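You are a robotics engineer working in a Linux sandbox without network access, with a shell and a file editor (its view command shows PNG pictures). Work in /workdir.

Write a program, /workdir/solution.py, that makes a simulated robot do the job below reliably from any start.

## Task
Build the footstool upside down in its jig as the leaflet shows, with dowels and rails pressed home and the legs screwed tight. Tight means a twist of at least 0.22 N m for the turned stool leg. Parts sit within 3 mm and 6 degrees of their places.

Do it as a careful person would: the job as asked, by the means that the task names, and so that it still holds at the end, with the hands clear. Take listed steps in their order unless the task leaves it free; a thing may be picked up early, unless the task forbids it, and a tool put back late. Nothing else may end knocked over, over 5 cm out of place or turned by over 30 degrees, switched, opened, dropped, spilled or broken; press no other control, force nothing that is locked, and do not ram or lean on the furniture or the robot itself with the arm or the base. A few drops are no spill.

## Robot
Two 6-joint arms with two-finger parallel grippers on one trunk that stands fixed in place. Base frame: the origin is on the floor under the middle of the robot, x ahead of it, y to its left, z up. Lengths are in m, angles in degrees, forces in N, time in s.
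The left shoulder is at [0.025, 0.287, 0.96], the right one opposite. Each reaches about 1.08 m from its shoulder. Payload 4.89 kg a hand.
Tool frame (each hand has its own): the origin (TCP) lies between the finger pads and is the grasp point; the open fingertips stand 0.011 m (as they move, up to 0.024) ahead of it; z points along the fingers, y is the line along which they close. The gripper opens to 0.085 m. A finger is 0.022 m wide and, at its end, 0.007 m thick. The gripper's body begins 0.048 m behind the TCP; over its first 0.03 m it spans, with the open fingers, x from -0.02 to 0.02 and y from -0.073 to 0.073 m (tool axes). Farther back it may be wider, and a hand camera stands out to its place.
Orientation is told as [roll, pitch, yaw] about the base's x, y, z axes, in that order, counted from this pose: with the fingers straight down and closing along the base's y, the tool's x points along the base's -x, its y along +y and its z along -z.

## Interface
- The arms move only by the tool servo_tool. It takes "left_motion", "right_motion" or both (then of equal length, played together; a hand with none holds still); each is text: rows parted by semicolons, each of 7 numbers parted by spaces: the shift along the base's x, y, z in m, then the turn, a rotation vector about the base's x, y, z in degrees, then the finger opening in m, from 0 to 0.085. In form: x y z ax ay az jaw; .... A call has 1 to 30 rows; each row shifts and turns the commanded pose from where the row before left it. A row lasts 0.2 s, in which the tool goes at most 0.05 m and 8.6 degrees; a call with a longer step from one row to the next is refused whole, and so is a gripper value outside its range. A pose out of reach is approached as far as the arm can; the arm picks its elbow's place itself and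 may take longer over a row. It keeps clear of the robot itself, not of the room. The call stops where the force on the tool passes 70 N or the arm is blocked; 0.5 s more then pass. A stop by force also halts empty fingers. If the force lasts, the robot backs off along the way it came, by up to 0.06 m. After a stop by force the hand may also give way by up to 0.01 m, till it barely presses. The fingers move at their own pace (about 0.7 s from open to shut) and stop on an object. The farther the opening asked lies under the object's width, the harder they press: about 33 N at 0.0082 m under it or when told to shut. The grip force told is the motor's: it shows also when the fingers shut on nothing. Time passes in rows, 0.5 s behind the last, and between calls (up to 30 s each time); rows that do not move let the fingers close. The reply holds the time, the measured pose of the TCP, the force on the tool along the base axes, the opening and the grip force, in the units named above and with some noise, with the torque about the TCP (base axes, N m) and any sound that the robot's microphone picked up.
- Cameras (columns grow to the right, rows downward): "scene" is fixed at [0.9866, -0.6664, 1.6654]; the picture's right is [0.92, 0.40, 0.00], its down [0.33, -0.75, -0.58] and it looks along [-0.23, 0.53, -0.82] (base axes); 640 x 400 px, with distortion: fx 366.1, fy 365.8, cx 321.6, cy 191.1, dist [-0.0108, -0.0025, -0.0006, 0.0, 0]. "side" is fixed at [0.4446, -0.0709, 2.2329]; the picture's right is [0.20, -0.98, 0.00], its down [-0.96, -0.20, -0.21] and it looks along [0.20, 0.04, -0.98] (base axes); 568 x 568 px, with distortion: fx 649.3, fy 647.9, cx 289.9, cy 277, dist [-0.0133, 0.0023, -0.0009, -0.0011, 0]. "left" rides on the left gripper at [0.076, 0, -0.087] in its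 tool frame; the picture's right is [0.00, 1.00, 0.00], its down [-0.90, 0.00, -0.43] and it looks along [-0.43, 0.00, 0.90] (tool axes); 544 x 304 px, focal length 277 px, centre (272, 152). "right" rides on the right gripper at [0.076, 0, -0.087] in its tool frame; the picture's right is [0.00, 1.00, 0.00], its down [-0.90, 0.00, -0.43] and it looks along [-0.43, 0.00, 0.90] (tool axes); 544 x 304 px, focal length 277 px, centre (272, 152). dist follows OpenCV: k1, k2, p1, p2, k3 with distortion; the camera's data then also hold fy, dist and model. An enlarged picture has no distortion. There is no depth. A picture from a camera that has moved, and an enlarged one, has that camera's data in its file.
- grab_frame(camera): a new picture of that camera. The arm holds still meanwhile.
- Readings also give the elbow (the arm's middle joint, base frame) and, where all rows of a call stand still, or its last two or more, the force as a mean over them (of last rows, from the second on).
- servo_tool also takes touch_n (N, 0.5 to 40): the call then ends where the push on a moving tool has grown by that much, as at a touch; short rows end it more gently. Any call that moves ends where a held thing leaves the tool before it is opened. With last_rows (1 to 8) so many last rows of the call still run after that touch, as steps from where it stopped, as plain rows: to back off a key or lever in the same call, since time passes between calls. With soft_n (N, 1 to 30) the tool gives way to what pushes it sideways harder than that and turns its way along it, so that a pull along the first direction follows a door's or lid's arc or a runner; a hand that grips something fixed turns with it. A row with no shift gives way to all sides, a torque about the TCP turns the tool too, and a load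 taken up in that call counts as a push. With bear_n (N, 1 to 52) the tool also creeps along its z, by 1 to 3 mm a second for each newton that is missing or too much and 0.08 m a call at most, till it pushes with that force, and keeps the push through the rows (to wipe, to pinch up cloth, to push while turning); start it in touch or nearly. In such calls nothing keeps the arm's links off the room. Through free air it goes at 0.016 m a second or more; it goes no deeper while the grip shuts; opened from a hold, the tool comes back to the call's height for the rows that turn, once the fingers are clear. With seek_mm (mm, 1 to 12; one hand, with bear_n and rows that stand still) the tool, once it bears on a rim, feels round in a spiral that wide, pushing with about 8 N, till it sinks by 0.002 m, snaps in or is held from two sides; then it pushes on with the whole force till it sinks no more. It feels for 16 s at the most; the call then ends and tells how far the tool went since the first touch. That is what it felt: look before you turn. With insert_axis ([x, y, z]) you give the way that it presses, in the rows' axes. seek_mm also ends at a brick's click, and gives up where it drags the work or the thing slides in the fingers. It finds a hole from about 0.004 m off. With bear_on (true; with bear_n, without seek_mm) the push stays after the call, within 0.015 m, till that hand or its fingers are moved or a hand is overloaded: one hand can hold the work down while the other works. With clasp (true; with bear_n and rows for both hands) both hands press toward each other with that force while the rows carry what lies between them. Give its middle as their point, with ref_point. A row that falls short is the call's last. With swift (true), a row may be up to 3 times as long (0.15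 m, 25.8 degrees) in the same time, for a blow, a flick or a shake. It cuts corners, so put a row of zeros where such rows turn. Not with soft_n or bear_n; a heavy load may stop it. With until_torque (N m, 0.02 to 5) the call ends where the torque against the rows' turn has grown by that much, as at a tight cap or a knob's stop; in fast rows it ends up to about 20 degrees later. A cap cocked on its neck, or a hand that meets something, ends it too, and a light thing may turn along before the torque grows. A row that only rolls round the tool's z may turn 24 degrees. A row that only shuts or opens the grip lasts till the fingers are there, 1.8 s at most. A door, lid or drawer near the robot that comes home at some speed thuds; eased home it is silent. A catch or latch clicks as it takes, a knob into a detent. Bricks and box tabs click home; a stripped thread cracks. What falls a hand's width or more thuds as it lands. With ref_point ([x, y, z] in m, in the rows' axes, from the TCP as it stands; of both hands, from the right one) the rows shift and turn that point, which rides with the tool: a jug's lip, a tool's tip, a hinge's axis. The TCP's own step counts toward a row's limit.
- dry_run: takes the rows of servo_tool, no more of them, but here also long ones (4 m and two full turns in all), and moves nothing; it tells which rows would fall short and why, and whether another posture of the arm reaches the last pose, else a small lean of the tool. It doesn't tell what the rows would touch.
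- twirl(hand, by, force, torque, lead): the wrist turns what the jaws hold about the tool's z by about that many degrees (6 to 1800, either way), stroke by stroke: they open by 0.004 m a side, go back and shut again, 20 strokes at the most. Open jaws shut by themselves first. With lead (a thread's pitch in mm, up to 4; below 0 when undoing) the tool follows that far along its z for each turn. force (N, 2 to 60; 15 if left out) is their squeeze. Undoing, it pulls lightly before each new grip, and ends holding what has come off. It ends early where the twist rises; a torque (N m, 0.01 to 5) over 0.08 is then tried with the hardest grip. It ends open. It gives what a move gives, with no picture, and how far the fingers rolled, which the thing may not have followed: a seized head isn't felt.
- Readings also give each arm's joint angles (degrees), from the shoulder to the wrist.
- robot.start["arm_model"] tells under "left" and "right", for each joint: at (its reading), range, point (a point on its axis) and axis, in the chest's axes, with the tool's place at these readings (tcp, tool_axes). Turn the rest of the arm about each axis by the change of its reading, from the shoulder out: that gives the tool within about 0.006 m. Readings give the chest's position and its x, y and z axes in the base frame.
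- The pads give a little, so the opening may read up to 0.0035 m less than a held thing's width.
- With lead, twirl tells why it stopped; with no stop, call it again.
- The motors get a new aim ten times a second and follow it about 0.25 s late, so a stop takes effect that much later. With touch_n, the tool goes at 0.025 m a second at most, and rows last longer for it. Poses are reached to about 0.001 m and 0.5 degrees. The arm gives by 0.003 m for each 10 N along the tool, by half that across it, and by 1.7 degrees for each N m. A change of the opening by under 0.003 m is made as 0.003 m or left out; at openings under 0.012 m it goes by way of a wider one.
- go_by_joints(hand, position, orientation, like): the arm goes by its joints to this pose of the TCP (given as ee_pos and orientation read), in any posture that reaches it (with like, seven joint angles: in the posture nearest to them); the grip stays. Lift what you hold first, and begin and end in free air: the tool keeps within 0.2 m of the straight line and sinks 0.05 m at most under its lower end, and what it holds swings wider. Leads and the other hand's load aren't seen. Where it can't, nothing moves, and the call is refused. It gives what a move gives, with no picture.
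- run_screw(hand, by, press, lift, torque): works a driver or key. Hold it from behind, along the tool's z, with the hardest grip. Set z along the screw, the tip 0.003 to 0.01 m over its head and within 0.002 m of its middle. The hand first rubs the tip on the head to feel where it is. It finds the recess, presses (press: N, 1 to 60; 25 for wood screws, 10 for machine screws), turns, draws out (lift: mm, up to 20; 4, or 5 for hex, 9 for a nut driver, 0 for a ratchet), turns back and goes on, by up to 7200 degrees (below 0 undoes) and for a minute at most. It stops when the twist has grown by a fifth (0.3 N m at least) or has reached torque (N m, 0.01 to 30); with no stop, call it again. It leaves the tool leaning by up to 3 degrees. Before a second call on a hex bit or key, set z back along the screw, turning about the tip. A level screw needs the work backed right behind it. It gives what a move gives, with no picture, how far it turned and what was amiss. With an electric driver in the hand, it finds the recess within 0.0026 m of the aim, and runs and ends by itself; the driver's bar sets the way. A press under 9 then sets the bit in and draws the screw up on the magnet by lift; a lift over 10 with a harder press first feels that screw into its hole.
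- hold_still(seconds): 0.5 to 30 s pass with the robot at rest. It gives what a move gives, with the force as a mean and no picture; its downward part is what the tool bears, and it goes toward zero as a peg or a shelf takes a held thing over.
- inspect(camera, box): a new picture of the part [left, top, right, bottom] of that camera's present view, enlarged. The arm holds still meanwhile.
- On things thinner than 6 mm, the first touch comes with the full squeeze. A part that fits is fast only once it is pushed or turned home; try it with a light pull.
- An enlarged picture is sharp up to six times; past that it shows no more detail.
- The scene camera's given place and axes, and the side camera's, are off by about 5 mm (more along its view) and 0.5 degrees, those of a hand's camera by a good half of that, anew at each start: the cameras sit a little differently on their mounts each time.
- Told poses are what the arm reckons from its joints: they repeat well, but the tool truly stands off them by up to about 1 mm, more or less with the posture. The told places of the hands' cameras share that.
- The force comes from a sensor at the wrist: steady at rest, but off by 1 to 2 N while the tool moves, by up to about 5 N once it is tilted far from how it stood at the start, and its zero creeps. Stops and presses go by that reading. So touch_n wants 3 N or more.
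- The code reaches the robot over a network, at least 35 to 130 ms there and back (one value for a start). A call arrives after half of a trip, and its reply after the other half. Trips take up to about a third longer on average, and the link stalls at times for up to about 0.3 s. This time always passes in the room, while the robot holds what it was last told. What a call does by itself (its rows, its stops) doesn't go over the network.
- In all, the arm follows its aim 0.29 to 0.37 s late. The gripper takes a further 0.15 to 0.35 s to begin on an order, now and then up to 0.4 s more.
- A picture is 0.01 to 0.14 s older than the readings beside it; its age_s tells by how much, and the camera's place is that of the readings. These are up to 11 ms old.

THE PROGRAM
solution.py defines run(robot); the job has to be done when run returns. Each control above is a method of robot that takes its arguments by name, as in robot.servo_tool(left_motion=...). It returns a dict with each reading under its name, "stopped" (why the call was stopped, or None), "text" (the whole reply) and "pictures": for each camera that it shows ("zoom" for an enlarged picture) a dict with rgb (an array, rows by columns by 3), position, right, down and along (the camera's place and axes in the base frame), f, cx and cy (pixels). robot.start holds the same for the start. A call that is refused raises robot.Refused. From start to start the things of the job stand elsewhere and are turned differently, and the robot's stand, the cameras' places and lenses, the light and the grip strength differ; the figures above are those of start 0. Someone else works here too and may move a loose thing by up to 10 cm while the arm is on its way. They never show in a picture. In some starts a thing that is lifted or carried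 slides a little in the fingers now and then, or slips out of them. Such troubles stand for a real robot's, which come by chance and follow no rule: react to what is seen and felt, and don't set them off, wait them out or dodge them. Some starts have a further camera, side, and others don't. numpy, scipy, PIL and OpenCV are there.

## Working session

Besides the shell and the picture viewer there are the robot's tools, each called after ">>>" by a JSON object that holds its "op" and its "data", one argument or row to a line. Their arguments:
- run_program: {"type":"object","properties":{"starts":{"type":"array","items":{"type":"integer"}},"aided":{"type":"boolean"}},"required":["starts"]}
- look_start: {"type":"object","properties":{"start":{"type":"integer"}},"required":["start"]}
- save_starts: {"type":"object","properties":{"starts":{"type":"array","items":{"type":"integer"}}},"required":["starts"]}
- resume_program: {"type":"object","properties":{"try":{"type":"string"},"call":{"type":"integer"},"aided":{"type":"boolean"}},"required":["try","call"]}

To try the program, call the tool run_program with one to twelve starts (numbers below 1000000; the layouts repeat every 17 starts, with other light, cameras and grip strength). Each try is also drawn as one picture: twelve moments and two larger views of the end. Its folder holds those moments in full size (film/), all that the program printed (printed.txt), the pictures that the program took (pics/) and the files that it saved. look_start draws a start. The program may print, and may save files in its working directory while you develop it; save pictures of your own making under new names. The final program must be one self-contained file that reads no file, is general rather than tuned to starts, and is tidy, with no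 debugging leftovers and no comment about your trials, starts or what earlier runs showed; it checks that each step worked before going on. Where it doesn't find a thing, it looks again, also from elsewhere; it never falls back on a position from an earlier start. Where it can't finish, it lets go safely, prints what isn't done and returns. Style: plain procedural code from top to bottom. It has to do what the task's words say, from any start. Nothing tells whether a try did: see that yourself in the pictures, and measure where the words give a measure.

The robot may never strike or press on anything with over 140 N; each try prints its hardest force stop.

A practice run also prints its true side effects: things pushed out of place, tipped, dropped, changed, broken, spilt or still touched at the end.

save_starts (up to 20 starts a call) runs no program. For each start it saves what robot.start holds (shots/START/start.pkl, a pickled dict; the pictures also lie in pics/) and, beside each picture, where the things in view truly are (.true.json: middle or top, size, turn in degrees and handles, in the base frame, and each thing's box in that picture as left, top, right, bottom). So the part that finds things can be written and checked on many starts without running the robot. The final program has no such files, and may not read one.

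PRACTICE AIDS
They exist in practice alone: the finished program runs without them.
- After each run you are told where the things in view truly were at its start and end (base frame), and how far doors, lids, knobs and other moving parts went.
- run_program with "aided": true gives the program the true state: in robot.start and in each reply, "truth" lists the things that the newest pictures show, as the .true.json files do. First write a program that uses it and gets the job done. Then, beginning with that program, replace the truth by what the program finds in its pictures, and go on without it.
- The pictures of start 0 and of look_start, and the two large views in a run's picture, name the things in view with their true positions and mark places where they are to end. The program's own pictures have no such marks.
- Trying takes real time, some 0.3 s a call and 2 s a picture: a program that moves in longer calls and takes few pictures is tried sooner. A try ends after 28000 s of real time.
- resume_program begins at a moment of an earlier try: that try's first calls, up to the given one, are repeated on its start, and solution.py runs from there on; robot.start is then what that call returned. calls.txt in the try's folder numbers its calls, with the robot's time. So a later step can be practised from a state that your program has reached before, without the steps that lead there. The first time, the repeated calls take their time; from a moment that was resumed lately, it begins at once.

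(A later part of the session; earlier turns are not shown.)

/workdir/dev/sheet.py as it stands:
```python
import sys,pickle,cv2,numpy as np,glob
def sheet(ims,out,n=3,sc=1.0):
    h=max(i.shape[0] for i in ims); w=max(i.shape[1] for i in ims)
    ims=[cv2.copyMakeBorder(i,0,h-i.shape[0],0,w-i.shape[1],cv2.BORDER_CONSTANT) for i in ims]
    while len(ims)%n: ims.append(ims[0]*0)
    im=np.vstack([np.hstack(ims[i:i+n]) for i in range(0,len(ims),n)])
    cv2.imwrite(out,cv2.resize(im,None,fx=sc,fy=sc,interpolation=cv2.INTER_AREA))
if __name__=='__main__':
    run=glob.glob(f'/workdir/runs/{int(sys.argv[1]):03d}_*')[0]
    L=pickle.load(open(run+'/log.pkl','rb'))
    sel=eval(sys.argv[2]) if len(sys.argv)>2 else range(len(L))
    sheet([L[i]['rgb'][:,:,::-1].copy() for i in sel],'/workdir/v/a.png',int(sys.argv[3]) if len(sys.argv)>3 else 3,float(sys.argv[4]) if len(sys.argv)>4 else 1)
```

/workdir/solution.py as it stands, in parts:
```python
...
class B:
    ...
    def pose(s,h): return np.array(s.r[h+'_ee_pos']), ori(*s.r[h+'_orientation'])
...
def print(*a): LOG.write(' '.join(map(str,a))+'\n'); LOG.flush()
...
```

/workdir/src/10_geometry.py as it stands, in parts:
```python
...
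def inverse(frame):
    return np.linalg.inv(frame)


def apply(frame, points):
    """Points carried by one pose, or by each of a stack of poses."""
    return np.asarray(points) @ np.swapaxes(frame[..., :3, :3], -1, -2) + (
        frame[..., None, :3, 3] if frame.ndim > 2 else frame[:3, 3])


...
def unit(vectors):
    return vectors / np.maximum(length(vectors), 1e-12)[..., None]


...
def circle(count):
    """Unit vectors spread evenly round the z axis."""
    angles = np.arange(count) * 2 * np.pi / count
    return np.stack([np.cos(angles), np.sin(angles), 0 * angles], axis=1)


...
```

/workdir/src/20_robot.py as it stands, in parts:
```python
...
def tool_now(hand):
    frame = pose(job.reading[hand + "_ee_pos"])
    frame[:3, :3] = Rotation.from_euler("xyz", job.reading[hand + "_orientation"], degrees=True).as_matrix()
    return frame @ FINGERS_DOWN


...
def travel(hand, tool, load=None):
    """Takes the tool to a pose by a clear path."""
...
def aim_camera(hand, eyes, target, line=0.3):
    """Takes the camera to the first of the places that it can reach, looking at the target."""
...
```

View /workdir/start0/pics/000_scene.png

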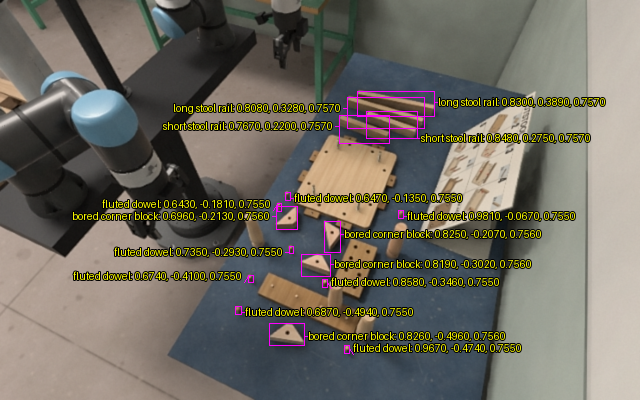

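View /workdir/v/side_a.png

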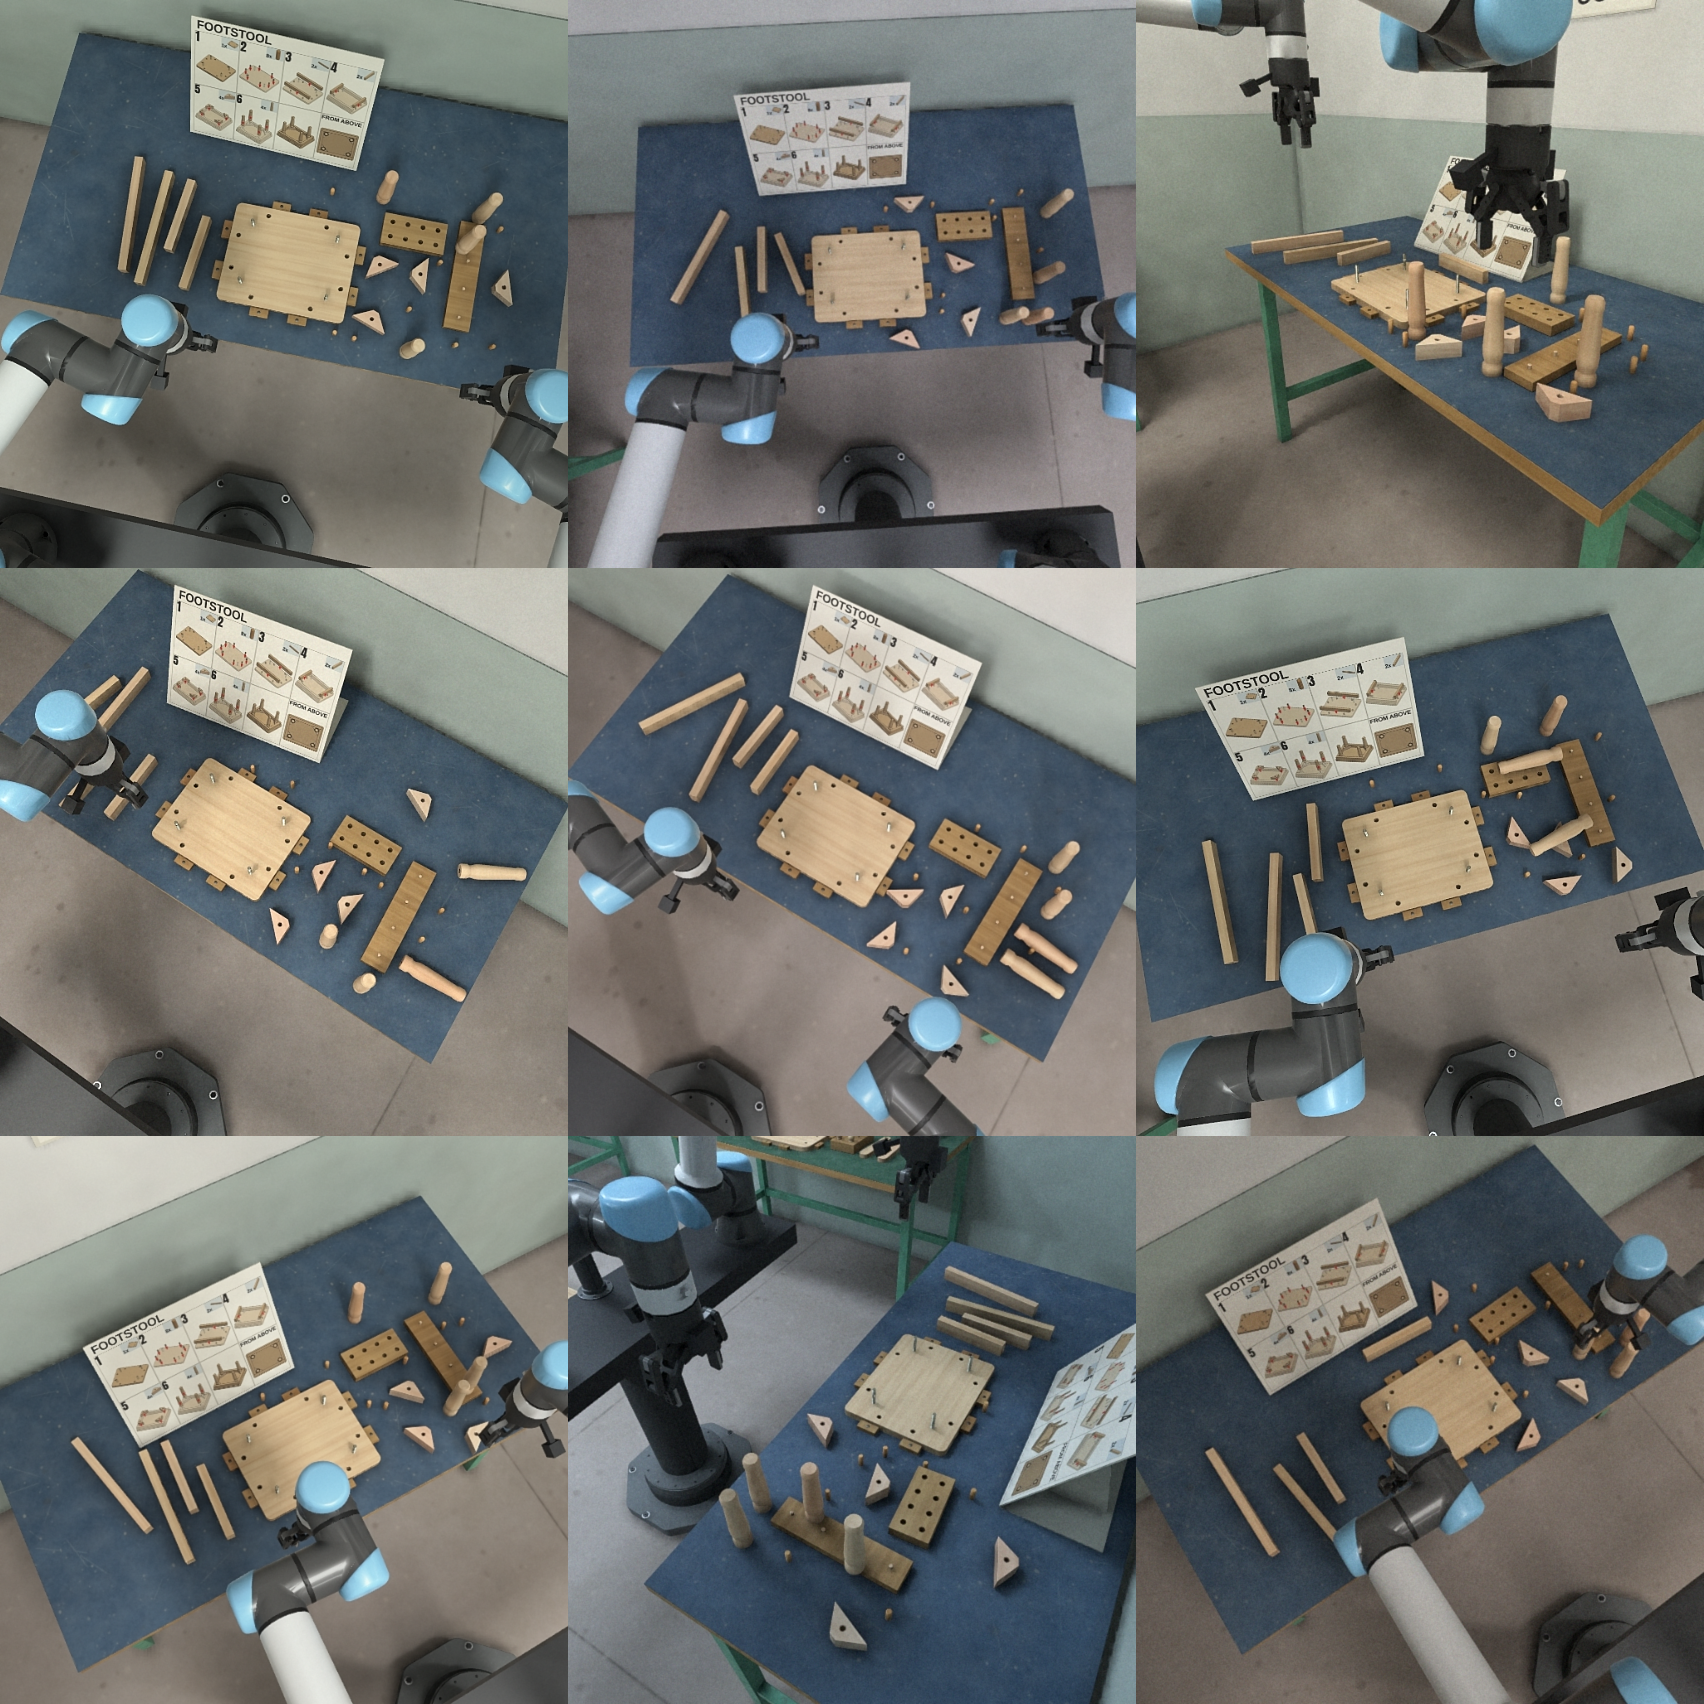

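```bash
cd /workdir; cat solution.py | head -80; python3 - <<'E'
import pickle
s=pickle.load(open('shots/0/start.pkl','rb'))
print(s.keys()); print(s['text'][:1500]); print({k:(v if k!='rgb' else v.shape) for k,v in s['pictures']['left'].items()})
E
```

```text
import numpy as np, pickle
from scipy.spatial.transform import Rotation as Rot
DOWN=np.diag([-1.,1,-1])
def rv(v): return Rot.from_rotvec(np.radians(v)).as_matrix()
def ori(roll,pitch,yaw): return Rot.from_euler('xyz',[roll,pitch,yaw],degrees=True).as_matrix()@DOWN
class B:
    def __init__(s,robot):
        s.robot=robot; s.r=robot.start; s.jaw={'left':0.085,'right':0.085}; s.log=[]
    def pose(s,h): return np.array(s.r[h+'_ee_pos']), ori(*s.r[h+'_orientation'])
    def rows(s,h,rows,**kw):
        t='; '.join(' '.join('%.5f'%v for v in r) for r in rows)
        s.r=s.robot.servo_tool(**{h+'_motion':t},**kw)
        if s.r['stopped']: print('STOP',s.r['stopped'])
        return s.r
    def go(s,h,p=None,R=None,jaw=None,step=0.04,ang=8,hold=0,**kw):
        p0,R0=s.pose(h)
        p=p0 if p is None else np.array(p,float); R=R0 if R is None else R
        if jaw is not None: s.jaw[h]=jaw
        w=Rot.from_matrix(R@R0.T).as_rotvec(degrees=True); d=p-p0
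        n=int(max(1,np.ceil(np.linalg.norm(d)/step),np.ceil(np.linalg.norm(w)/ang)))
        rows=[[*(d/n),*(w/n),s.jaw[h]]]*n+[[0]*6+[s.jaw[h]]]*hold
        for i in range(0,len(rows),30):
            s.rows(h,rows[i:i+30],**kw)
            if s.r['stopped']: break
        return s.r
    def show(s,h,tag=''):
        r=s.r; print(tag,r['t'],r[h+'_ee_pos'],r[h+'_orientation'],'F',r[h+'_force'],'T',r[h+'_wrist_torque'],'w',r[h+'_grip_width'],r[h+'_grasp_force'], '|'.join(l for l in r['text'].split('\n') if not l.startswith(('left','right','chest','t:'))))
    def pic(s,cam,box=None,tag=''):
        r=s.robot.grab_frame(camera=cam) if box is None else s.robot.inspect(camera=cam,box=[float(b) for b in box])
        p=r['pictures'][cam if box is None else 'zoom']; p['cam']=cam; p['tag']=tag
        p['reading']={k:v for k,v in s.r.items() if k not in('pictures','text')}
        s.log.append(p); return p
    def save(s): pickle.dump(s.log,open('log.pkl','wb'))
def project(p,X):
    d=np.asarray(X,float)-p['position']; z=d@p['along']
    return np.stack([p['cx']-0.5+p['f']*(d@p['right'])/z,p['cy']-0.5+p.get('fy',p['f'])*(d@p['down'])/z],-1)
def ray(p,uv):
    uv=np.asarray(uv,float)+0.5
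    return p['along']+((uv[...,:1]-p['cx'])/p['f'])*p['right']+((uv[...,1:]-p['cy'])/p.get('fy',p['f']))*p['down']
def onplane(p,uv,z):
    d=ray(p,uv); return p['position']+d*(z-p['position'][2])/d[...,2:]
LOG=open('dbg.txt','w')
def print(*a): LOG.write(' '.join(map(str,a))+'\n'); LOG.flush()
def run(robot):
    b=B(robot); h='right'
    b.r=robot.hold_still(seconds=0.5); b.jaw[h]=0; b.show(h,'start')
    S=np.array([0.7205,-0.1010]); 
    b.go(h,jaw=0.05,hold=3); b.go(h,[*S,0.97]); b.pic(h,[172,60,372,262])
    G=np.array([*S,0.931]); tilt=-25
    def at(az):
        R=rv([0,0,az])@ori(0,tilt,0); return G-0.006*R[:,2],R
    b.go(h,*at(65),hold=1)
    for k in range(14):
        b.go(h,jaw=0,hold=3); 
        p,R=b.pose(h); ref=(np.r_[S,p[2]]-p).tolist()
        b.rows(h,[[0,0,-0.00002,0,0,-6.5,0]]*20+[[0]*7]*2,ref_point=ref,until_torque=0.25); b.show(h,'  turned')
        if b.r['stopped']:
            b.rows(h,[[0]*7]*3); b.show(h,'  rest')
            for j in range(10):
                p,R=b.pose(h); ref=(np.r_[S,p[2]]-p).tolist()
                b.rows(h,[[0,0,0,0,0,-2,0]]+[[0]*7]*3,ref_point=ref); b.show(h,'    t')
                if abs(b.r['right_wrist_torque'][2])>0.5: break
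            if k>=10: break
        b.go(h,jaw=0.045,hold=3); G[2]-=0.00045
        b.go(h,*at(0)); b.go(h,*at(65),hold=1)
    b.go(h,jaw=0.05,hold=3); b.go(h,[*S,0.97],ori(0,0,0)); b.pic(h,[172,60,372,262])
    b.go(h,[*S,0.926]); b.r=robot.twirl(hand=h,by=360,force=20,torque=0.25,lead=1.25); b.show(h,'twirl')
    b.save()
dict_keys(['stopped', 'text', 't', 'left_ee_pos', 'left_orientation', 'left_force', 'left_wrist_torque', 'left_grip_width', 'left_grasp_force', 'left_joint angles', 'left_elbow', 'right_ee_pos', 'right_orientation', 'right_force', 'right_wrist_torque', 'right_grip_width', 'right_grasp_force', 'right_joint angles', 'right_elbow', 'chest position', 'chest axes', 'pictures', 'arm_model'])
t: 0.0
left_ee_pos: [0.5383, 0.1557, 1.0215]
left_orientation: [0.0, 0.0, 0.0]
left_force: [0.0, 0.0, 0.0]
left_wrist_torque: [0.0, 0.0, 0.0]
left_grip_width: 0.085
left_grasp_force: 0.0
left_joint angles: [14.7, 7.6, 0.0, 99.9, 107.5, 90.0, 14.7]
left_elbow: [0.1119, 0.3989, 1.381]
right_ee_pos: [0.5481, -0.4353, 1.0252]
right_orientation: [0.0, 0.0, -0.2]
right_force: [0.0, 0.0, 0.0]
right_wrist_torque: [0.0, 0.0, 0.0]
right_grip_width: 0.085
right_grasp_force: 0.1
right_joint angles: [-17.7, -0.6, 0.0, 108.1, 107.5, 90.0, -17.5]
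right_elbow: [0.0579, -0.412, 1.3851]
chest position: [-0.0001, 0.0, 0.9601]
chest axes: [[1.0, 0.0, 0.0], [0.0, 1.0, 0.0], [0.0, 0.0, 1.0]]
{'position': array([0.4618, 0.1546, 1.109 ]), 'right': array([ 1.0e-04,  1.0e+00, -1.3e-03]), 'down': array([9.019e-01, 4.000e-04, 4.322e-01]), 'along': array([ 0.4322, -0.0012, -0.9019]), 'f': 277.2, 'cx': 272.0, 'cy': 152.0, 'age_s': 0.02, 'rgb': (304, 544, 3)}
```

```bash
cd /workdir; python3 - <<'E'
import pickle
for r in ('003','006'):
    L=pickle.load(open(f'runs/{r}_start0/log.pkl','rb'))
    print(r,[(i,p['cam'],p['tag'],round(p['f']),p['reading'][p['cam']+'_grip_width']) for i,p in enumerate(L)])
E
cat runs/010_start17/calls.txt | tail -5; ls -la runs/010_start17 runs/006_start0
```

```text
104 243.1 s servo_tool
105 244.9 s servo_tool
106 245.0 s inspect
107 246.1 s servo_tool
108 259.0 s twirl
runs/006_start0:
total 18112
drwxr-xr-x  4 agent agent     4096 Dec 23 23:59 .
drwxr-xr-x 11 agent agent     4096 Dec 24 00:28 ..
-rw-r--r--  1 agent agent     1648 Jan  1  1970 calls.txt
drwxr-xr-x  2 agent agent     4096 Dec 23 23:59 film
-rw-r--r--  1 agent agent  1556976 Jan  1  1970 film.png
-rw-r--r--  1 agent agent 16953255 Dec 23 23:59 log.pkl
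drwxr-xr-x  2 agent agent     4096 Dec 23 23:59 pics
-rw-r--r--  1 agent agent     1154 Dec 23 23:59 printed.txt
-rw-r--r--  1 agent agent     5219 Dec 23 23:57 solution.py

runs/010_start17:
total 2428
drwxr-xr-x  4 agent agent    4096 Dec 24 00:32 .
drwxr-xr-x 11 agent agent    4096 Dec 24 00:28 ..
-rw-r--r--  1 agent agent    2300 Jan  1  1970 calls.txt
-rw-r--r--  1 agent agent    3165 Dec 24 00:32 dbg.txt
drwxr-xr-x  2 agent agent    4096 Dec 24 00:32 film
-rw-r--r--  1 agent agent 1450823 Jan  1  1970 film.png
-rw-r--r--  1 agent agent  999693 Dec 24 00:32 log.pkl
drwxr-xr-x  2 agent agent    4096 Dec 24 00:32 pics
-rw-r--r--  1 agent agent       0 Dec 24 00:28 printed.txt
-rw-r--r--  1 agent agent    3699 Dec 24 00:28 solution.pyTraceback (most recent call last):
  File "<stdin>", line 4, in <module>
KeyError: 'scene_grip_width'
```

```bash
cd /workdir; python3 - <<'E'
import pickle
for r in ('003','006'):
    L=pickle.load(open(f'runs/{r}_start0/log.pkl','rb'))
    print(r,[(i,p['cam'],p['tag'],round(p['f']),p['reading'].get(p['cam']+'_grip_width')) for i,p in enumerate(L)])
E
df -h /workdir | tail -1; ls runs/006_start0/pics | head -5
```

```text
003 [(0, 'right', '', 277, 0.085), (1, 'right', '', 554, 0.085), (2, 'right', '', 554, 0.085), (3, 'right', '', 554, 0.085), (4, 'right', '', 277, 0.085), (5, 'right', '', 554, 0.085), (6, 'right', '', 554, 0.085), (7, 'right', '', 554, 0.085), (8, 'right', '', 277, 0.085), (9, 'right', '', 554, 0.085), (10, 'right', '', 554, 0.085), (11, 'right', '', 554, 0.085), (12, 'right', '', 277, 0.085), (13, 'right', '', 554, 0.085), (14, 'right', '', 554, 0.085), (15, 'right', '', 554, 0.085), (16, 'right', '', 277, 0.085), (17, 'right', '', 554, 0.085), (18, 'right', '', 554, 0.085), (19, 'right', '', 554, 0.085), (20, 'right',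 '', 277, 0.085), (21, 'right', '', 554, 0.085), (22, 'right', '', 554, 0.085), (23, 'right', '', 554, 0.085), (24, 'right', '', 277, 0.085), (25, 'right', '', 554, 0.085), (26, 'right', '', 554, 0.085), (27, 'right', '', 554, 0.085), (28, 'right', '', 277, 0.085), (29, 'right', '', 554, 0.085), (30, 'right', '', 554, 0.085), (31, 'right', '', 554, 0.085), (32, 'right', '', 277, 0.085), (33, 'right', '', 554, 0.085), (34, 'right', '', 554, 0.085), (35, 'right', '', 554, 0.085), (36, 'right', '', 277, 0.085), (37, 'right', '', 554, 0.085), (38, 'right', '', 554, 0.085), (39, 'right', '', 554, 0.085), (40, 'right', '', 277, 0.085), (41, 'right', '', 554, 0.085), (42, 'right', '', 554, 0.085), (43, 'right', '', 554, 0.085), (44, 'right', '', 277, 0.085), (45, 'right', '', 277, 0.085), (46, 'right', '', 554, 0.085), (47, 'right', '', 554, 0.085), (48, 'right', '', 554, 0.085), (49, 'scene', '', 722, None)]
006 [(0, 'left', 'cal', 277, 0.085), (1, 'left', 'cal', 554, 0.085), (2, 'left', 'cal', 277, 0.085), (3, 'left', 'cal', 554, 0.085), (4, 'left', 'cal', 277, 0.085), (5, 'left', 'cal', 554, 0.085), (6, 'left', 'cal', 277, 0.085), (7, 'left', 'cal', 554, 0.085), (8, 'left', 'grip', 277, 0.085), (9, 'left', 'grip', 401, 0.085), (10, 'left', 'grip', 277, 0.085), (11, 'left', 'grip', 401, 0.085), (12, 'left', 'grip', 277, 0.085), (13, 'left', 'grip', 401, 0.085), (14, 'left', 'grip', 277, 0.085), (15, 'left', 'grip', 401, 0.085), (16, 'left', 'grip', 277, 0.085), (17, 'left', 'grip', 401, 0.085), (18, 'right', 'leg', 277, 0.0597), (19, 'right', 'leg', 277, 0.0293), (20, 'right', 'leg', 638, 0.0293), (21, 'left', 'legside', 277, 0.085), (22, 'left', 'legside', 401, 0.085), (23, 'left', 'legbot', 277, 0.085), (24, 'left', 'legbot', 602, 0.085), (25, 'left', 'rail', 277, 0.0402),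 (26, 'left', 'rail', 277, 0.0199), (27, 'right', 'railbot', 277, 0.085), (28, 'right', 'railbot', 496, 0.085), (29, 'right', 'block', 562, 0.0605), (30, 'right', 'block', 752, 0.0605), (31, 'right', 'block', 277, 0.0347), (32, 'right', 'block', 638, 0.0347), (33, 'right', 'block', 638, 0.0347)]
/dev/vda        252G  1.6G   80G   2% /
000_left.json
000_left.png
000_right.json
000_right.png
000_scene.json
```

```bash
cd /workdir; python3 dev/sheet.py 6 "[0,8,10,12,14,16,19,26,31]" 3 1
```

```text
(no output)
```

View /workdir/v/a.png

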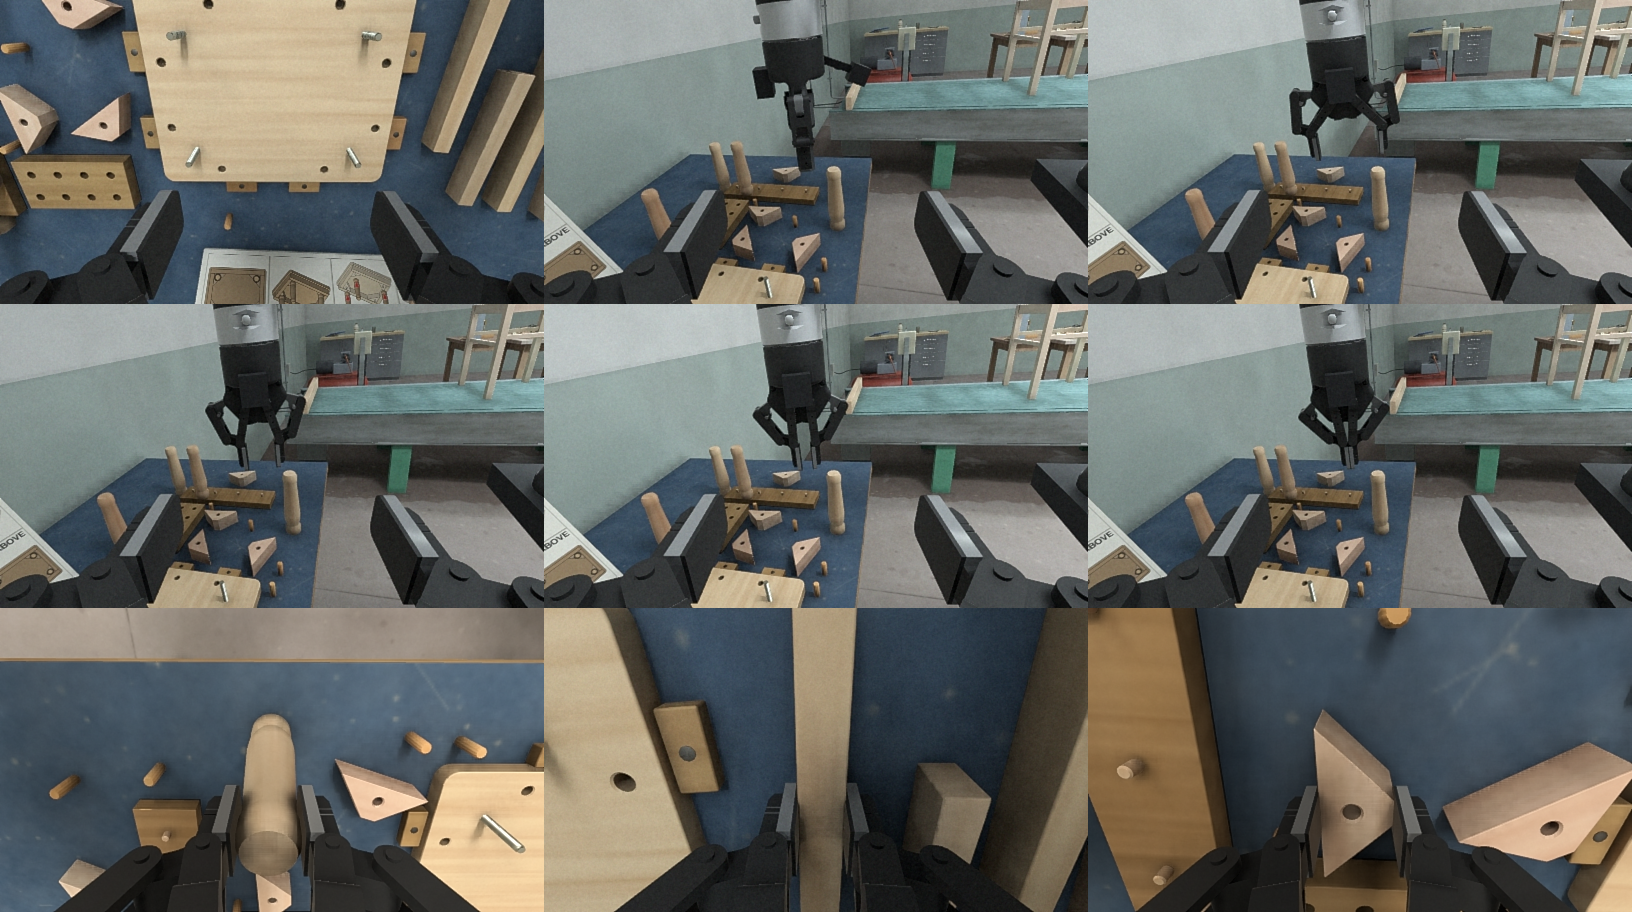

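```bash
cd /workdir; cat > src/30_views.py <<'E'
# ---------------------------------------------------------------- pictures

def camera_pose(view):
    return view.correction @ view.told @ job.mount[view.hand]


def project(view, points):
    """Pixels and depths of points."""
    local = apply(inverse(camera_pose(view)), points)
    depth = np.maximum(local[..., 2], 1e-4)
    return view.focal * local[..., :2] / depth[..., None] + view.centre, depth


def sample(image, pixels):
    """The image's values at pixels; zero outside it."""
    flat = np.resize(pixels.astype(np.float32), (pixels.size // 2048 + 1, 1024, 2))
    values = cv2.remap(image, flat, None, cv2.INTER_LINEAR).reshape(-1, *image.shape[2:])
    return values[:pixels.size // 2].reshape(pixels.shape[:-1] + image.shape[2:])


def read_picture(hand, picture):
    """A view: the picture's slopes, which pixels show bench or wood, and how far off the robot covers it."""
    told = pose(picture["position"])
    told[:3, :3] = Rotation.from_matrix(np.column_stack([picture[k] for k in ("right", "down", "along")])).as_matrix()
    rgb = cv2.GaussianBlur(picture["rgb"].astype(np.float32), (0, 0), 0.7)
    view = SimpleNamespace(hand=hand, told=told, correction=np.eye(4), focal=picture["f"],
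                           centre=np.array([picture["cx"], picture["cy"]]) - 0.5)
    level = cv2.GaussianBlur(rgb.mean(axis=2), (0, 0), 1.5)[..., None] + 40
    view.slopes = [cv2.Sobel(rgb, cv2.CV_32F, k, 1 - k, scale=1 / 8) / level for k in (1, 0)]
    view.robot = np.full(rgb.shape[:2], 9.0, dtype=np.float32)
    centres, radii = map(np.concatenate, zip(*map(robot_balls, HANDS)))
    rims = apply(camera_pose(view) @ inverse(pose(told[:3, 3])), circle(12))
    depths = project(view, centres)[1]
    for k in np.argsort(-depths):
        if depths[k] > radii[k] + 0.012:
            ray = unit(centres[k] - told[:3, 3])
            rim = unit(np.cross(ray, rims - apply(camera_pose(view) @ inverse(pose(told[:3, 3])), np.zeros(3))))
            outline = project(view, centres[k] + rim * (1.1 * radii[k] + 0.0015))[0]
            cv2.fillConvexPoly(view.robot, np.int32(np.clip(outline, -5000, 5000)), float(depths[k] - radii[k]))
    warmth = np.log((rgb[..., 0] + 4) / (rgb[..., 2] + 4))
    view.seen = (view.robot > 8).astype(np.float32)
    view.bench = view.seen * (warmth < -0.2)
    view.wood = view.seen * (warmth > 0.14)
    return view


def look(hand, target=None, radius=0.0):
    """A new view from a hand's camera; with a target, enlarged to a ball of that radius round it."""
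    if target is None:
        job.reading = job.robot.grab_frame(camera=hand)
        return read_picture(hand, job.reading["pictures"][hand])
    plain = job.robot.start["pictures"][hand]
    size = np.array(plain["rgb"].shape[1::-1], dtype=float)
    local = apply(inverse(tool_now(hand) @ CAMERA @ job.mount[hand]), target)
    middle = plain["f"] * local[:2] / local[2] + (plain["cx"], plain["cy"])
    half = size / 2 * np.clip(plain["f"] * radius / local[2] / (size[1] / 2), 1 / 6, 1)
    middle = np.clip(middle, half, size - half)
    job.reading = job.robot.inspect(camera=hand, box=[*(middle - half).tolist(), *(middle + half).tolist()])
    return read_picture(hand, job.reading["pictures"]["zoom"])


def park(hand):
    """Draws a hand back to its own side, short of the bench."""
    travel(hand, pose((0.45, -0.5 * MIRROR[hand], job.bench_z + 0.3)) @ FINGERS_DOWN)


def sweep(lanes, rows):
    """Views of the bench from above: for each lane (y) and row (the camera's x, the x looked at)."""
    views = []
    for hand in HANDS:
        own = [y for y in lanes if (y > 0.03) == (hand == "left")]
        if own:
            park(OTHER[hand])
        for k, (x, looked_at, aside) in enumerate(rows):
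            for y in own[::1 if k % 2 else -1]:
                eyes = [np.array([x - back, y + aside, job.bench_z + 0.41]) for back in (0, 0.04, 0.08)]
                if aim_camera(hand, eyes, (looked_at, y + aside, job.bench_z)):
                    views.append(look(hand))
    return views


E
cat > dev/collect.py <<'E'

import pickle, time
RAW=[]
_read=read_picture
def read_picture(hand,picture):
    RAW.append(dict(hand=hand,picture={k:v for k,v in picture.items()},reading={k:v for k,v in job.reading.items() if k not in('pictures','text')}))
    return _read(hand,picture)
def run(robot):
    job.robot=robot; job.reading=robot.start; job.opening={h:OPEN for h in HANDS}; job.things=[]; job.heard=[]
    job.bench_z=BENCH_HEIGHT; job.bench_front=0.45; job.mount={h:np.eye(4) for h in HANDS}
    t=time.process_time()
    try:
        sweep((-0.58,-0.34,-0.1,0.14,0.38,0.62),((0.52,0.74,-0.04),(0.76,0.74,0.06),(0.74,0.96,-0.06),(0.97,0.96,0.04)))
    finally:
        pickle.dump(dict(raw=RAW,start={k:v for k,v in robot.start.items()}),open('views.pkl','wb'))
        print(len(RAW),job.reading['t'],time.process_time()-t)
E
cat src/*.py dev/collect.py > solution.py; python3 -c "import solution"
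```

```text
(no output)
```

>>> {"op": "run_program", "data": {
  "starts": [5],
  "aided": true
}}

```text
start 5: the program crashed; ended at 7 s after 3 calls; force stops 0; side effects: none; picture: runs/011_start5/film.png
truly, at the start (base frame, m): bored corner block middle [0.629, -0.25, 0.756], turned 83.0 degrees; bored corner block middle [0.638, -0.394, 0.756], turned 162.0 degrees; bored corner block middle [0.768, -0.178, 0.756], turned 16.0 degrees; bored corner block middle [0.731, -0.27, 0.756], turned 0.0 degrees; fluted dowel middle [0.861, -0.218, 0.755], turned 117.0 degrees; fluted dowel middle [0.676, -0.178, 0.755], turned -98.0 degrees; fluted dowel middle [0.975, -0.056, 0.755], turned 26.0 degrees; fluted dowel middle [0.954, -0.448, 0.755], turned -122.0 degrees; fluted dowel middle [0.979, 0.108, 0.755], turned -33.0 degrees; fluted dowel middle [0.885, -0.137, 0.755], turned -152.0 degrees; fluted dowel middle [0.797, -0.425, 0.755], turned -79.0 degrees; fluted dowel middle [0.682, -0.312, 0.755], turned 21.0 degrees; long stool rail middle [0.734, 0.392, 0.757], turned 167.0 degrees; long stool rail middle [0.798, 0.503, 0.757], turned 0.0 degrees; short stool rail middle [0.875, 0.269, 0.757], turned 82.0 degrees; short stool rail middle [0.72, 0.32, 0.757], turned 91.0 degrees
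truly, at the end (base frame, m): bored corner block middle [0.629, -0.25, 0.756], turned 83.0 degrees; bored corner block middle [0.638, -0.394, 0.756], turned 162.0 degrees; bored corner block middle [0.768, -0.178, 0.756], turned 16.0 degrees; bored corner block middle [0.731, -0.27, 0.756], turned 0.0 degrees; fluted dowel middle [0.861, -0.218, 0.755], turned 117.0 degrees; fluted dowel middle [0.676, -0.178, 0.755], turned -98.0 degrees; fluted dowel middle [0.975, -0.056, 0.755], turned 26.0 degrees; fluted dowel middle [0.954, -0.448, 0.755], turned -122.0 degrees; fluted dowel middle [0.979, 0.108, 0.755], turned -33.0 degrees; fluted dowel middle [0.885, -0.137, 0.755], turned -152.0 degrees; fluted dowel middle [0.797, -0.425, 0.755], turned -79.0 degrees; fluted dowel middle [0.682, -0.312, 0.755], turned 21.0 degrees; long stool rail middle [0.734, 0.392, 0.757], turned 167.0 degrees; long stool rail middle [0.798, 0.503, 0.757], turned 0.0 degrees; short stool rail middle [0.875, 0.269, 0.757], turned 82.0 degrees; short stool rail middle [0.72, 0.32, 0.757], turned 91.0 degrees
Traceback (most recent call last):
  File "solution.py", line 588, in run
    sweep((-0.58,-0.34,-0.1,0.14,0.38,0.62),((0.52,0.74,-0.04),(0.76,0.74,0.06),(0.74,0.96,-0.06),(0.97,0.96,0.04)))
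    ~~~~~^^^^^^^^^^^^^^^^^^^^^^^^^^^^^^^^^^^^^^^^^^^^^^^^^^^^^^^^^^^^^^^^^^^^^^^^^^^^^^^^^^^^^^^^^^^^^^^^^^^^^^^^^^^
  File "solution.py", line 572, in sweep
    views.append(look(hand))
                 ~~~~^^^^^^
  File "solution.py", line 545, in look
    return read_picture(hand, job.reading["pictures"][hand])
  File "solution.py", line 582, in read_picture
    return _read(hand,picture)
  File "solution.py", line 525, in read_picture
    centres, radii = map(np.concatenate, zip(*map(robot_balls, HANDS)))
                                         ~~~^^^^^^^^^^^^^^^^^^^^^^^^^^
  File "solution.py", line 308, in robot_balls
    _, centres, radii = arm_layout(hand, joints_now(hand))
                                         ~~~~~~~~~~^^^^^^
  File "solution.py", line 361, in joints_now
    return solve_arm(hand, tool_now(hand))[0]
                           ~~~~~~~~^^^^^^
  File "solution.py", line 355, in tool_now
    frame = pose(job.reading[hand + "_ee_pos"])
                 ~~~~~~~~~~~^^^^^^^^^^^^^^^^^^
KeyError: 'left_ee_pos'

During handling of the above exception, another exception occurred:

Traceback (most recent call last):
  File "solution.py", line 591, in run
    print(len(RAW),job.reading['t'],time.process_time()-t)
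                   ~~~~~~~~~~~^^^^^
KeyError: 't'
```

```bash
cd /workdir; python3 - <<'E'
s=open('src/30_views.py').read()
s=s.replace('''    rims = apply(camera_pose(view) @ inverse(pose(told[:3, 3])), circle(12))
''','')
s=s.replace('''            ray = unit(centres[k] - told[:3, 3])
            rim = unit(np.cross(ray, rims - apply(camera_pose(view) @ inverse(pose(told[:3, 3])), np.zeros(3))))
''','''            rim = unit(np.cross(centres[k] - told[:3, 3], circle(12) @ told[:3, :3].T))
''')
s=s.replace('''        job.reading = job.robot.grab_frame(camera=hand)
        return read_picture(hand, job.reading["pictures"][hand])
''','''        return read_picture(hand, job.robot.grab_frame(camera=hand)["pictures"][hand])
''')
s=s.replace('''    job.reading = job.robot.inspect(camera=hand, box=[*(middle - half).tolist(), *(middle + half).tolist()])
    return read_picture(hand, job.reading["pictures"]["zoom"])
''','''    reply = job.robot.inspect(camera=hand, box=[*(middle - half).tolist(), *(middle + half).tolist()])
    return read_picture(hand, reply["pictures"]["zoom"])
''')
open('src/30_views.py','w').write(s)
E
cat src/*.py dev/collect.py > solution.py; python3 -c "import solution"
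```

```text
(no output)
```

>>> {"op": "run_program", "data": {
  "starts": [5],
  "aided": true
}}

```text
start 5: the program ran to its end; ended at 86 s after 50 calls; force stops 0; side effects: none; picture: runs/012_start5/film.png
truly, at the start (base frame, m): bored corner block middle [0.629, -0.25, 0.756], turned 83.0 degrees; bored corner block middle [0.638, -0.394, 0.756], turned 162.0 degrees; bored corner block middle [0.768, -0.178, 0.756], turned 16.0 degrees; bored corner block middle [0.731, -0.27, 0.756], turned 0.0 degrees; fluted dowel middle [0.861, -0.218, 0.755], turned 117.0 degrees; fluted dowel middle [0.676, -0.178, 0.755], turned -98.0 degrees; fluted dowel middle [0.975, -0.056, 0.755], turned 26.0 degrees; fluted dowel middle [0.954, -0.448, 0.755], turned -122.0 degrees; fluted dowel middle [0.979, 0.108, 0.755], turned -33.0 degrees; fluted dowel middle [0.885, -0.137, 0.755], turned -152.0 degrees; fluted dowel middle [0.797, -0.425, 0.755], turned -79.0 degrees; fluted dowel middle [0.682, -0.312, 0.755], turned 21.0 degrees; long stool rail middle [0.734, 0.392, 0.757], turned 167.0 degrees; long stool rail middle [0.798, 0.503, 0.757], turned 0.0 degrees; short stool rail middle [0.875, 0.269, 0.757], turned 82.0 degrees; short stool rail middle [0.72, 0.32, 0.757], turned 91.0 degrees
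truly, at the end (base frame, m): bored corner block middle [0.629, -0.25, 0.756], turned 83.0 degrees; bored corner block middle [0.638, -0.394, 0.756], turned 162.0 degrees; bored corner block middle [0.768, -0.178, 0.756], turned 16.0 degrees; bored corner block middle [0.731, -0.27, 0.756], turned 0.0 degrees; fluted dowel middle [0.861, -0.218, 0.755], turned 117.0 degrees; fluted dowel middle [0.676, -0.178, 0.755], turned -98.0 degrees; fluted dowel middle [0.975, -0.056, 0.755], turned 26.0 degrees; fluted dowel middle [0.954, -0.448, 0.755], turned -122.0 degrees; fluted dowel middle [0.979, 0.108, 0.755], turned -33.0 degrees; fluted dowel middle [0.885, -0.137, 0.755], turned -152.0 degrees; fluted dowel middle [0.797, -0.425, 0.755], turned -79.0 degrees; fluted dowel middle [0.682, -0.312, 0.755], turned 21.0 degrees; long stool rail middle [0.734, 0.392, 0.757], turned 167.0 degrees; long stool rail middle [0.798, 0.503, 0.757], turned 0.0 degrees; short stool rail middle [0.875, 0.269, 0.757], turned 82.0 degrees; short stool rail middle [0.72, 0.32, 0.757], turned 91.0 degrees
24 85.7 1.499902956
```

```bash
cd /workdir; cat > dev/lib.py <<'E'
"""Loads src/*.py into this namespace for offline work."""
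import glob,pickle,sys,time,os
import numpy as np, cv2
sys.path.insert(0,'/workdir/dev')
from sheet import sheet
_src=''.join(open(f).read() for f in sorted(glob.glob('/workdir/src/*.py')))
open('/tmp/all_src.py','w').write(_src)
exec(compile(_src,'/tmp/all_src.py','exec'),globals())
np.set_printoptions(precision=4,suppress=True,linewidth=160)
def rundir(n): return glob.glob(f'/workdir/runs/{int(n):03d}_*')[0]
def fresh_job():
    job.opening={h:OPEN for h in HANDS}; job.things=[]; job.heard=[]
    job.bench_z=BENCH_HEIGHT; job.bench_front=0.45; job.mount={h:np.eye(4) for h in HANDS}
def load_views(n):
    D=pickle.load(open(rundir(n)+'/views.pkl','rb')); fresh_job(); V=[]
    for r in D['raw']:
        job.reading=r['reading']; v=read_picture(r['hand'],r['picture']); v.rgb=r['picture']['rgb']; v.reading=r['reading']; V.append(v)
    return V,D
E
python3 - <<'E'
import sys; sys.path.insert(0,'dev')
from lib import *
V,D=load_views(12)
ims=[]
for v in V:
    im=v.rgb[:,:,::-1].copy(); 
    e=cv2.Canny(np.uint8(v.seen*255),50,100)>0; im[e]=(0,0,255); ims.append(im)
    print(v.hand,v.told[:3,3],v.reading[v.hand+'_orientation'])
sheet(ims,'v/a.png',4,0.8)
E
```

```text
left [0.5205 0.5799 1.1504] [-0.3, -8.7, 0.2]
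left [0.5207 0.3396 1.1509] [0.3, -8.7, -0.1]
left [0.5203 0.0995 1.1505] [0.3, -8.7, -0.1]
left [0.76   0.1994 1.1504] [1.2, 21.8, 30.4]
left [0.7608 0.4398 1.1509] [0.7, 22.3, 15.4]
left [0.7606 0.6794 1.151 ] [2.9, 20.4, 76.1]
left [0.7403 0.5586 1.1505] [0.1, -9.1, 0.2]
left [0.7412 0.3201 1.1514] [0.0, -8.5, -0.2]
left [0.7401 0.0807 1.1493] [-0.1, -8.9, -0.1]
left [0.9714 0.1803 1.151 ] [0.6, 18.0, 165.3]
left [0.9703 0.4199 1.1509] [0.1, 18.5, 179.9]
left [0.9717 0.6592 1.1507] [-0.2, 18.0, 179.8]
right [ 0.5207 -0.14    1.1499] [-0.3, -8.8, 0.1]
right [ 0.5218 -0.3809  1.1495] [0.3, -8.5, 0.1]
right [ 0.5207 -0.6201  1.1496] [0.3, -8.9, -0.3]
right [ 0.7606 -0.5201  1.1493] [0.0, 22.2, 0.1]
right [ 0.7606 -0.2802  1.1496] [-0.2, 22.2, 0.1]
right [ 0.7611 -0.0407  1.1497] [-2.0, 21.7, -45.7]
right [ 0.7407 -0.1602  1.1497] [0.0, -8.6, -0.3]
right [ 0.7413 -0.4004  1.15  ] [0.0, -8.6, 0.2]
right [ 0.74   -0.6387  1.1488] [-0.1, -9.0, -0.3]
right [ 0.9716 -0.5399  1.1495] [0.9, 18.1, 150.6]
right [ 0.9693 -0.2998  1.1504] [0.5, 18.3, 165.0]
right [ 0.9703 -0.0614  1.1489] [-0.3, 18.3, -179.9]
```

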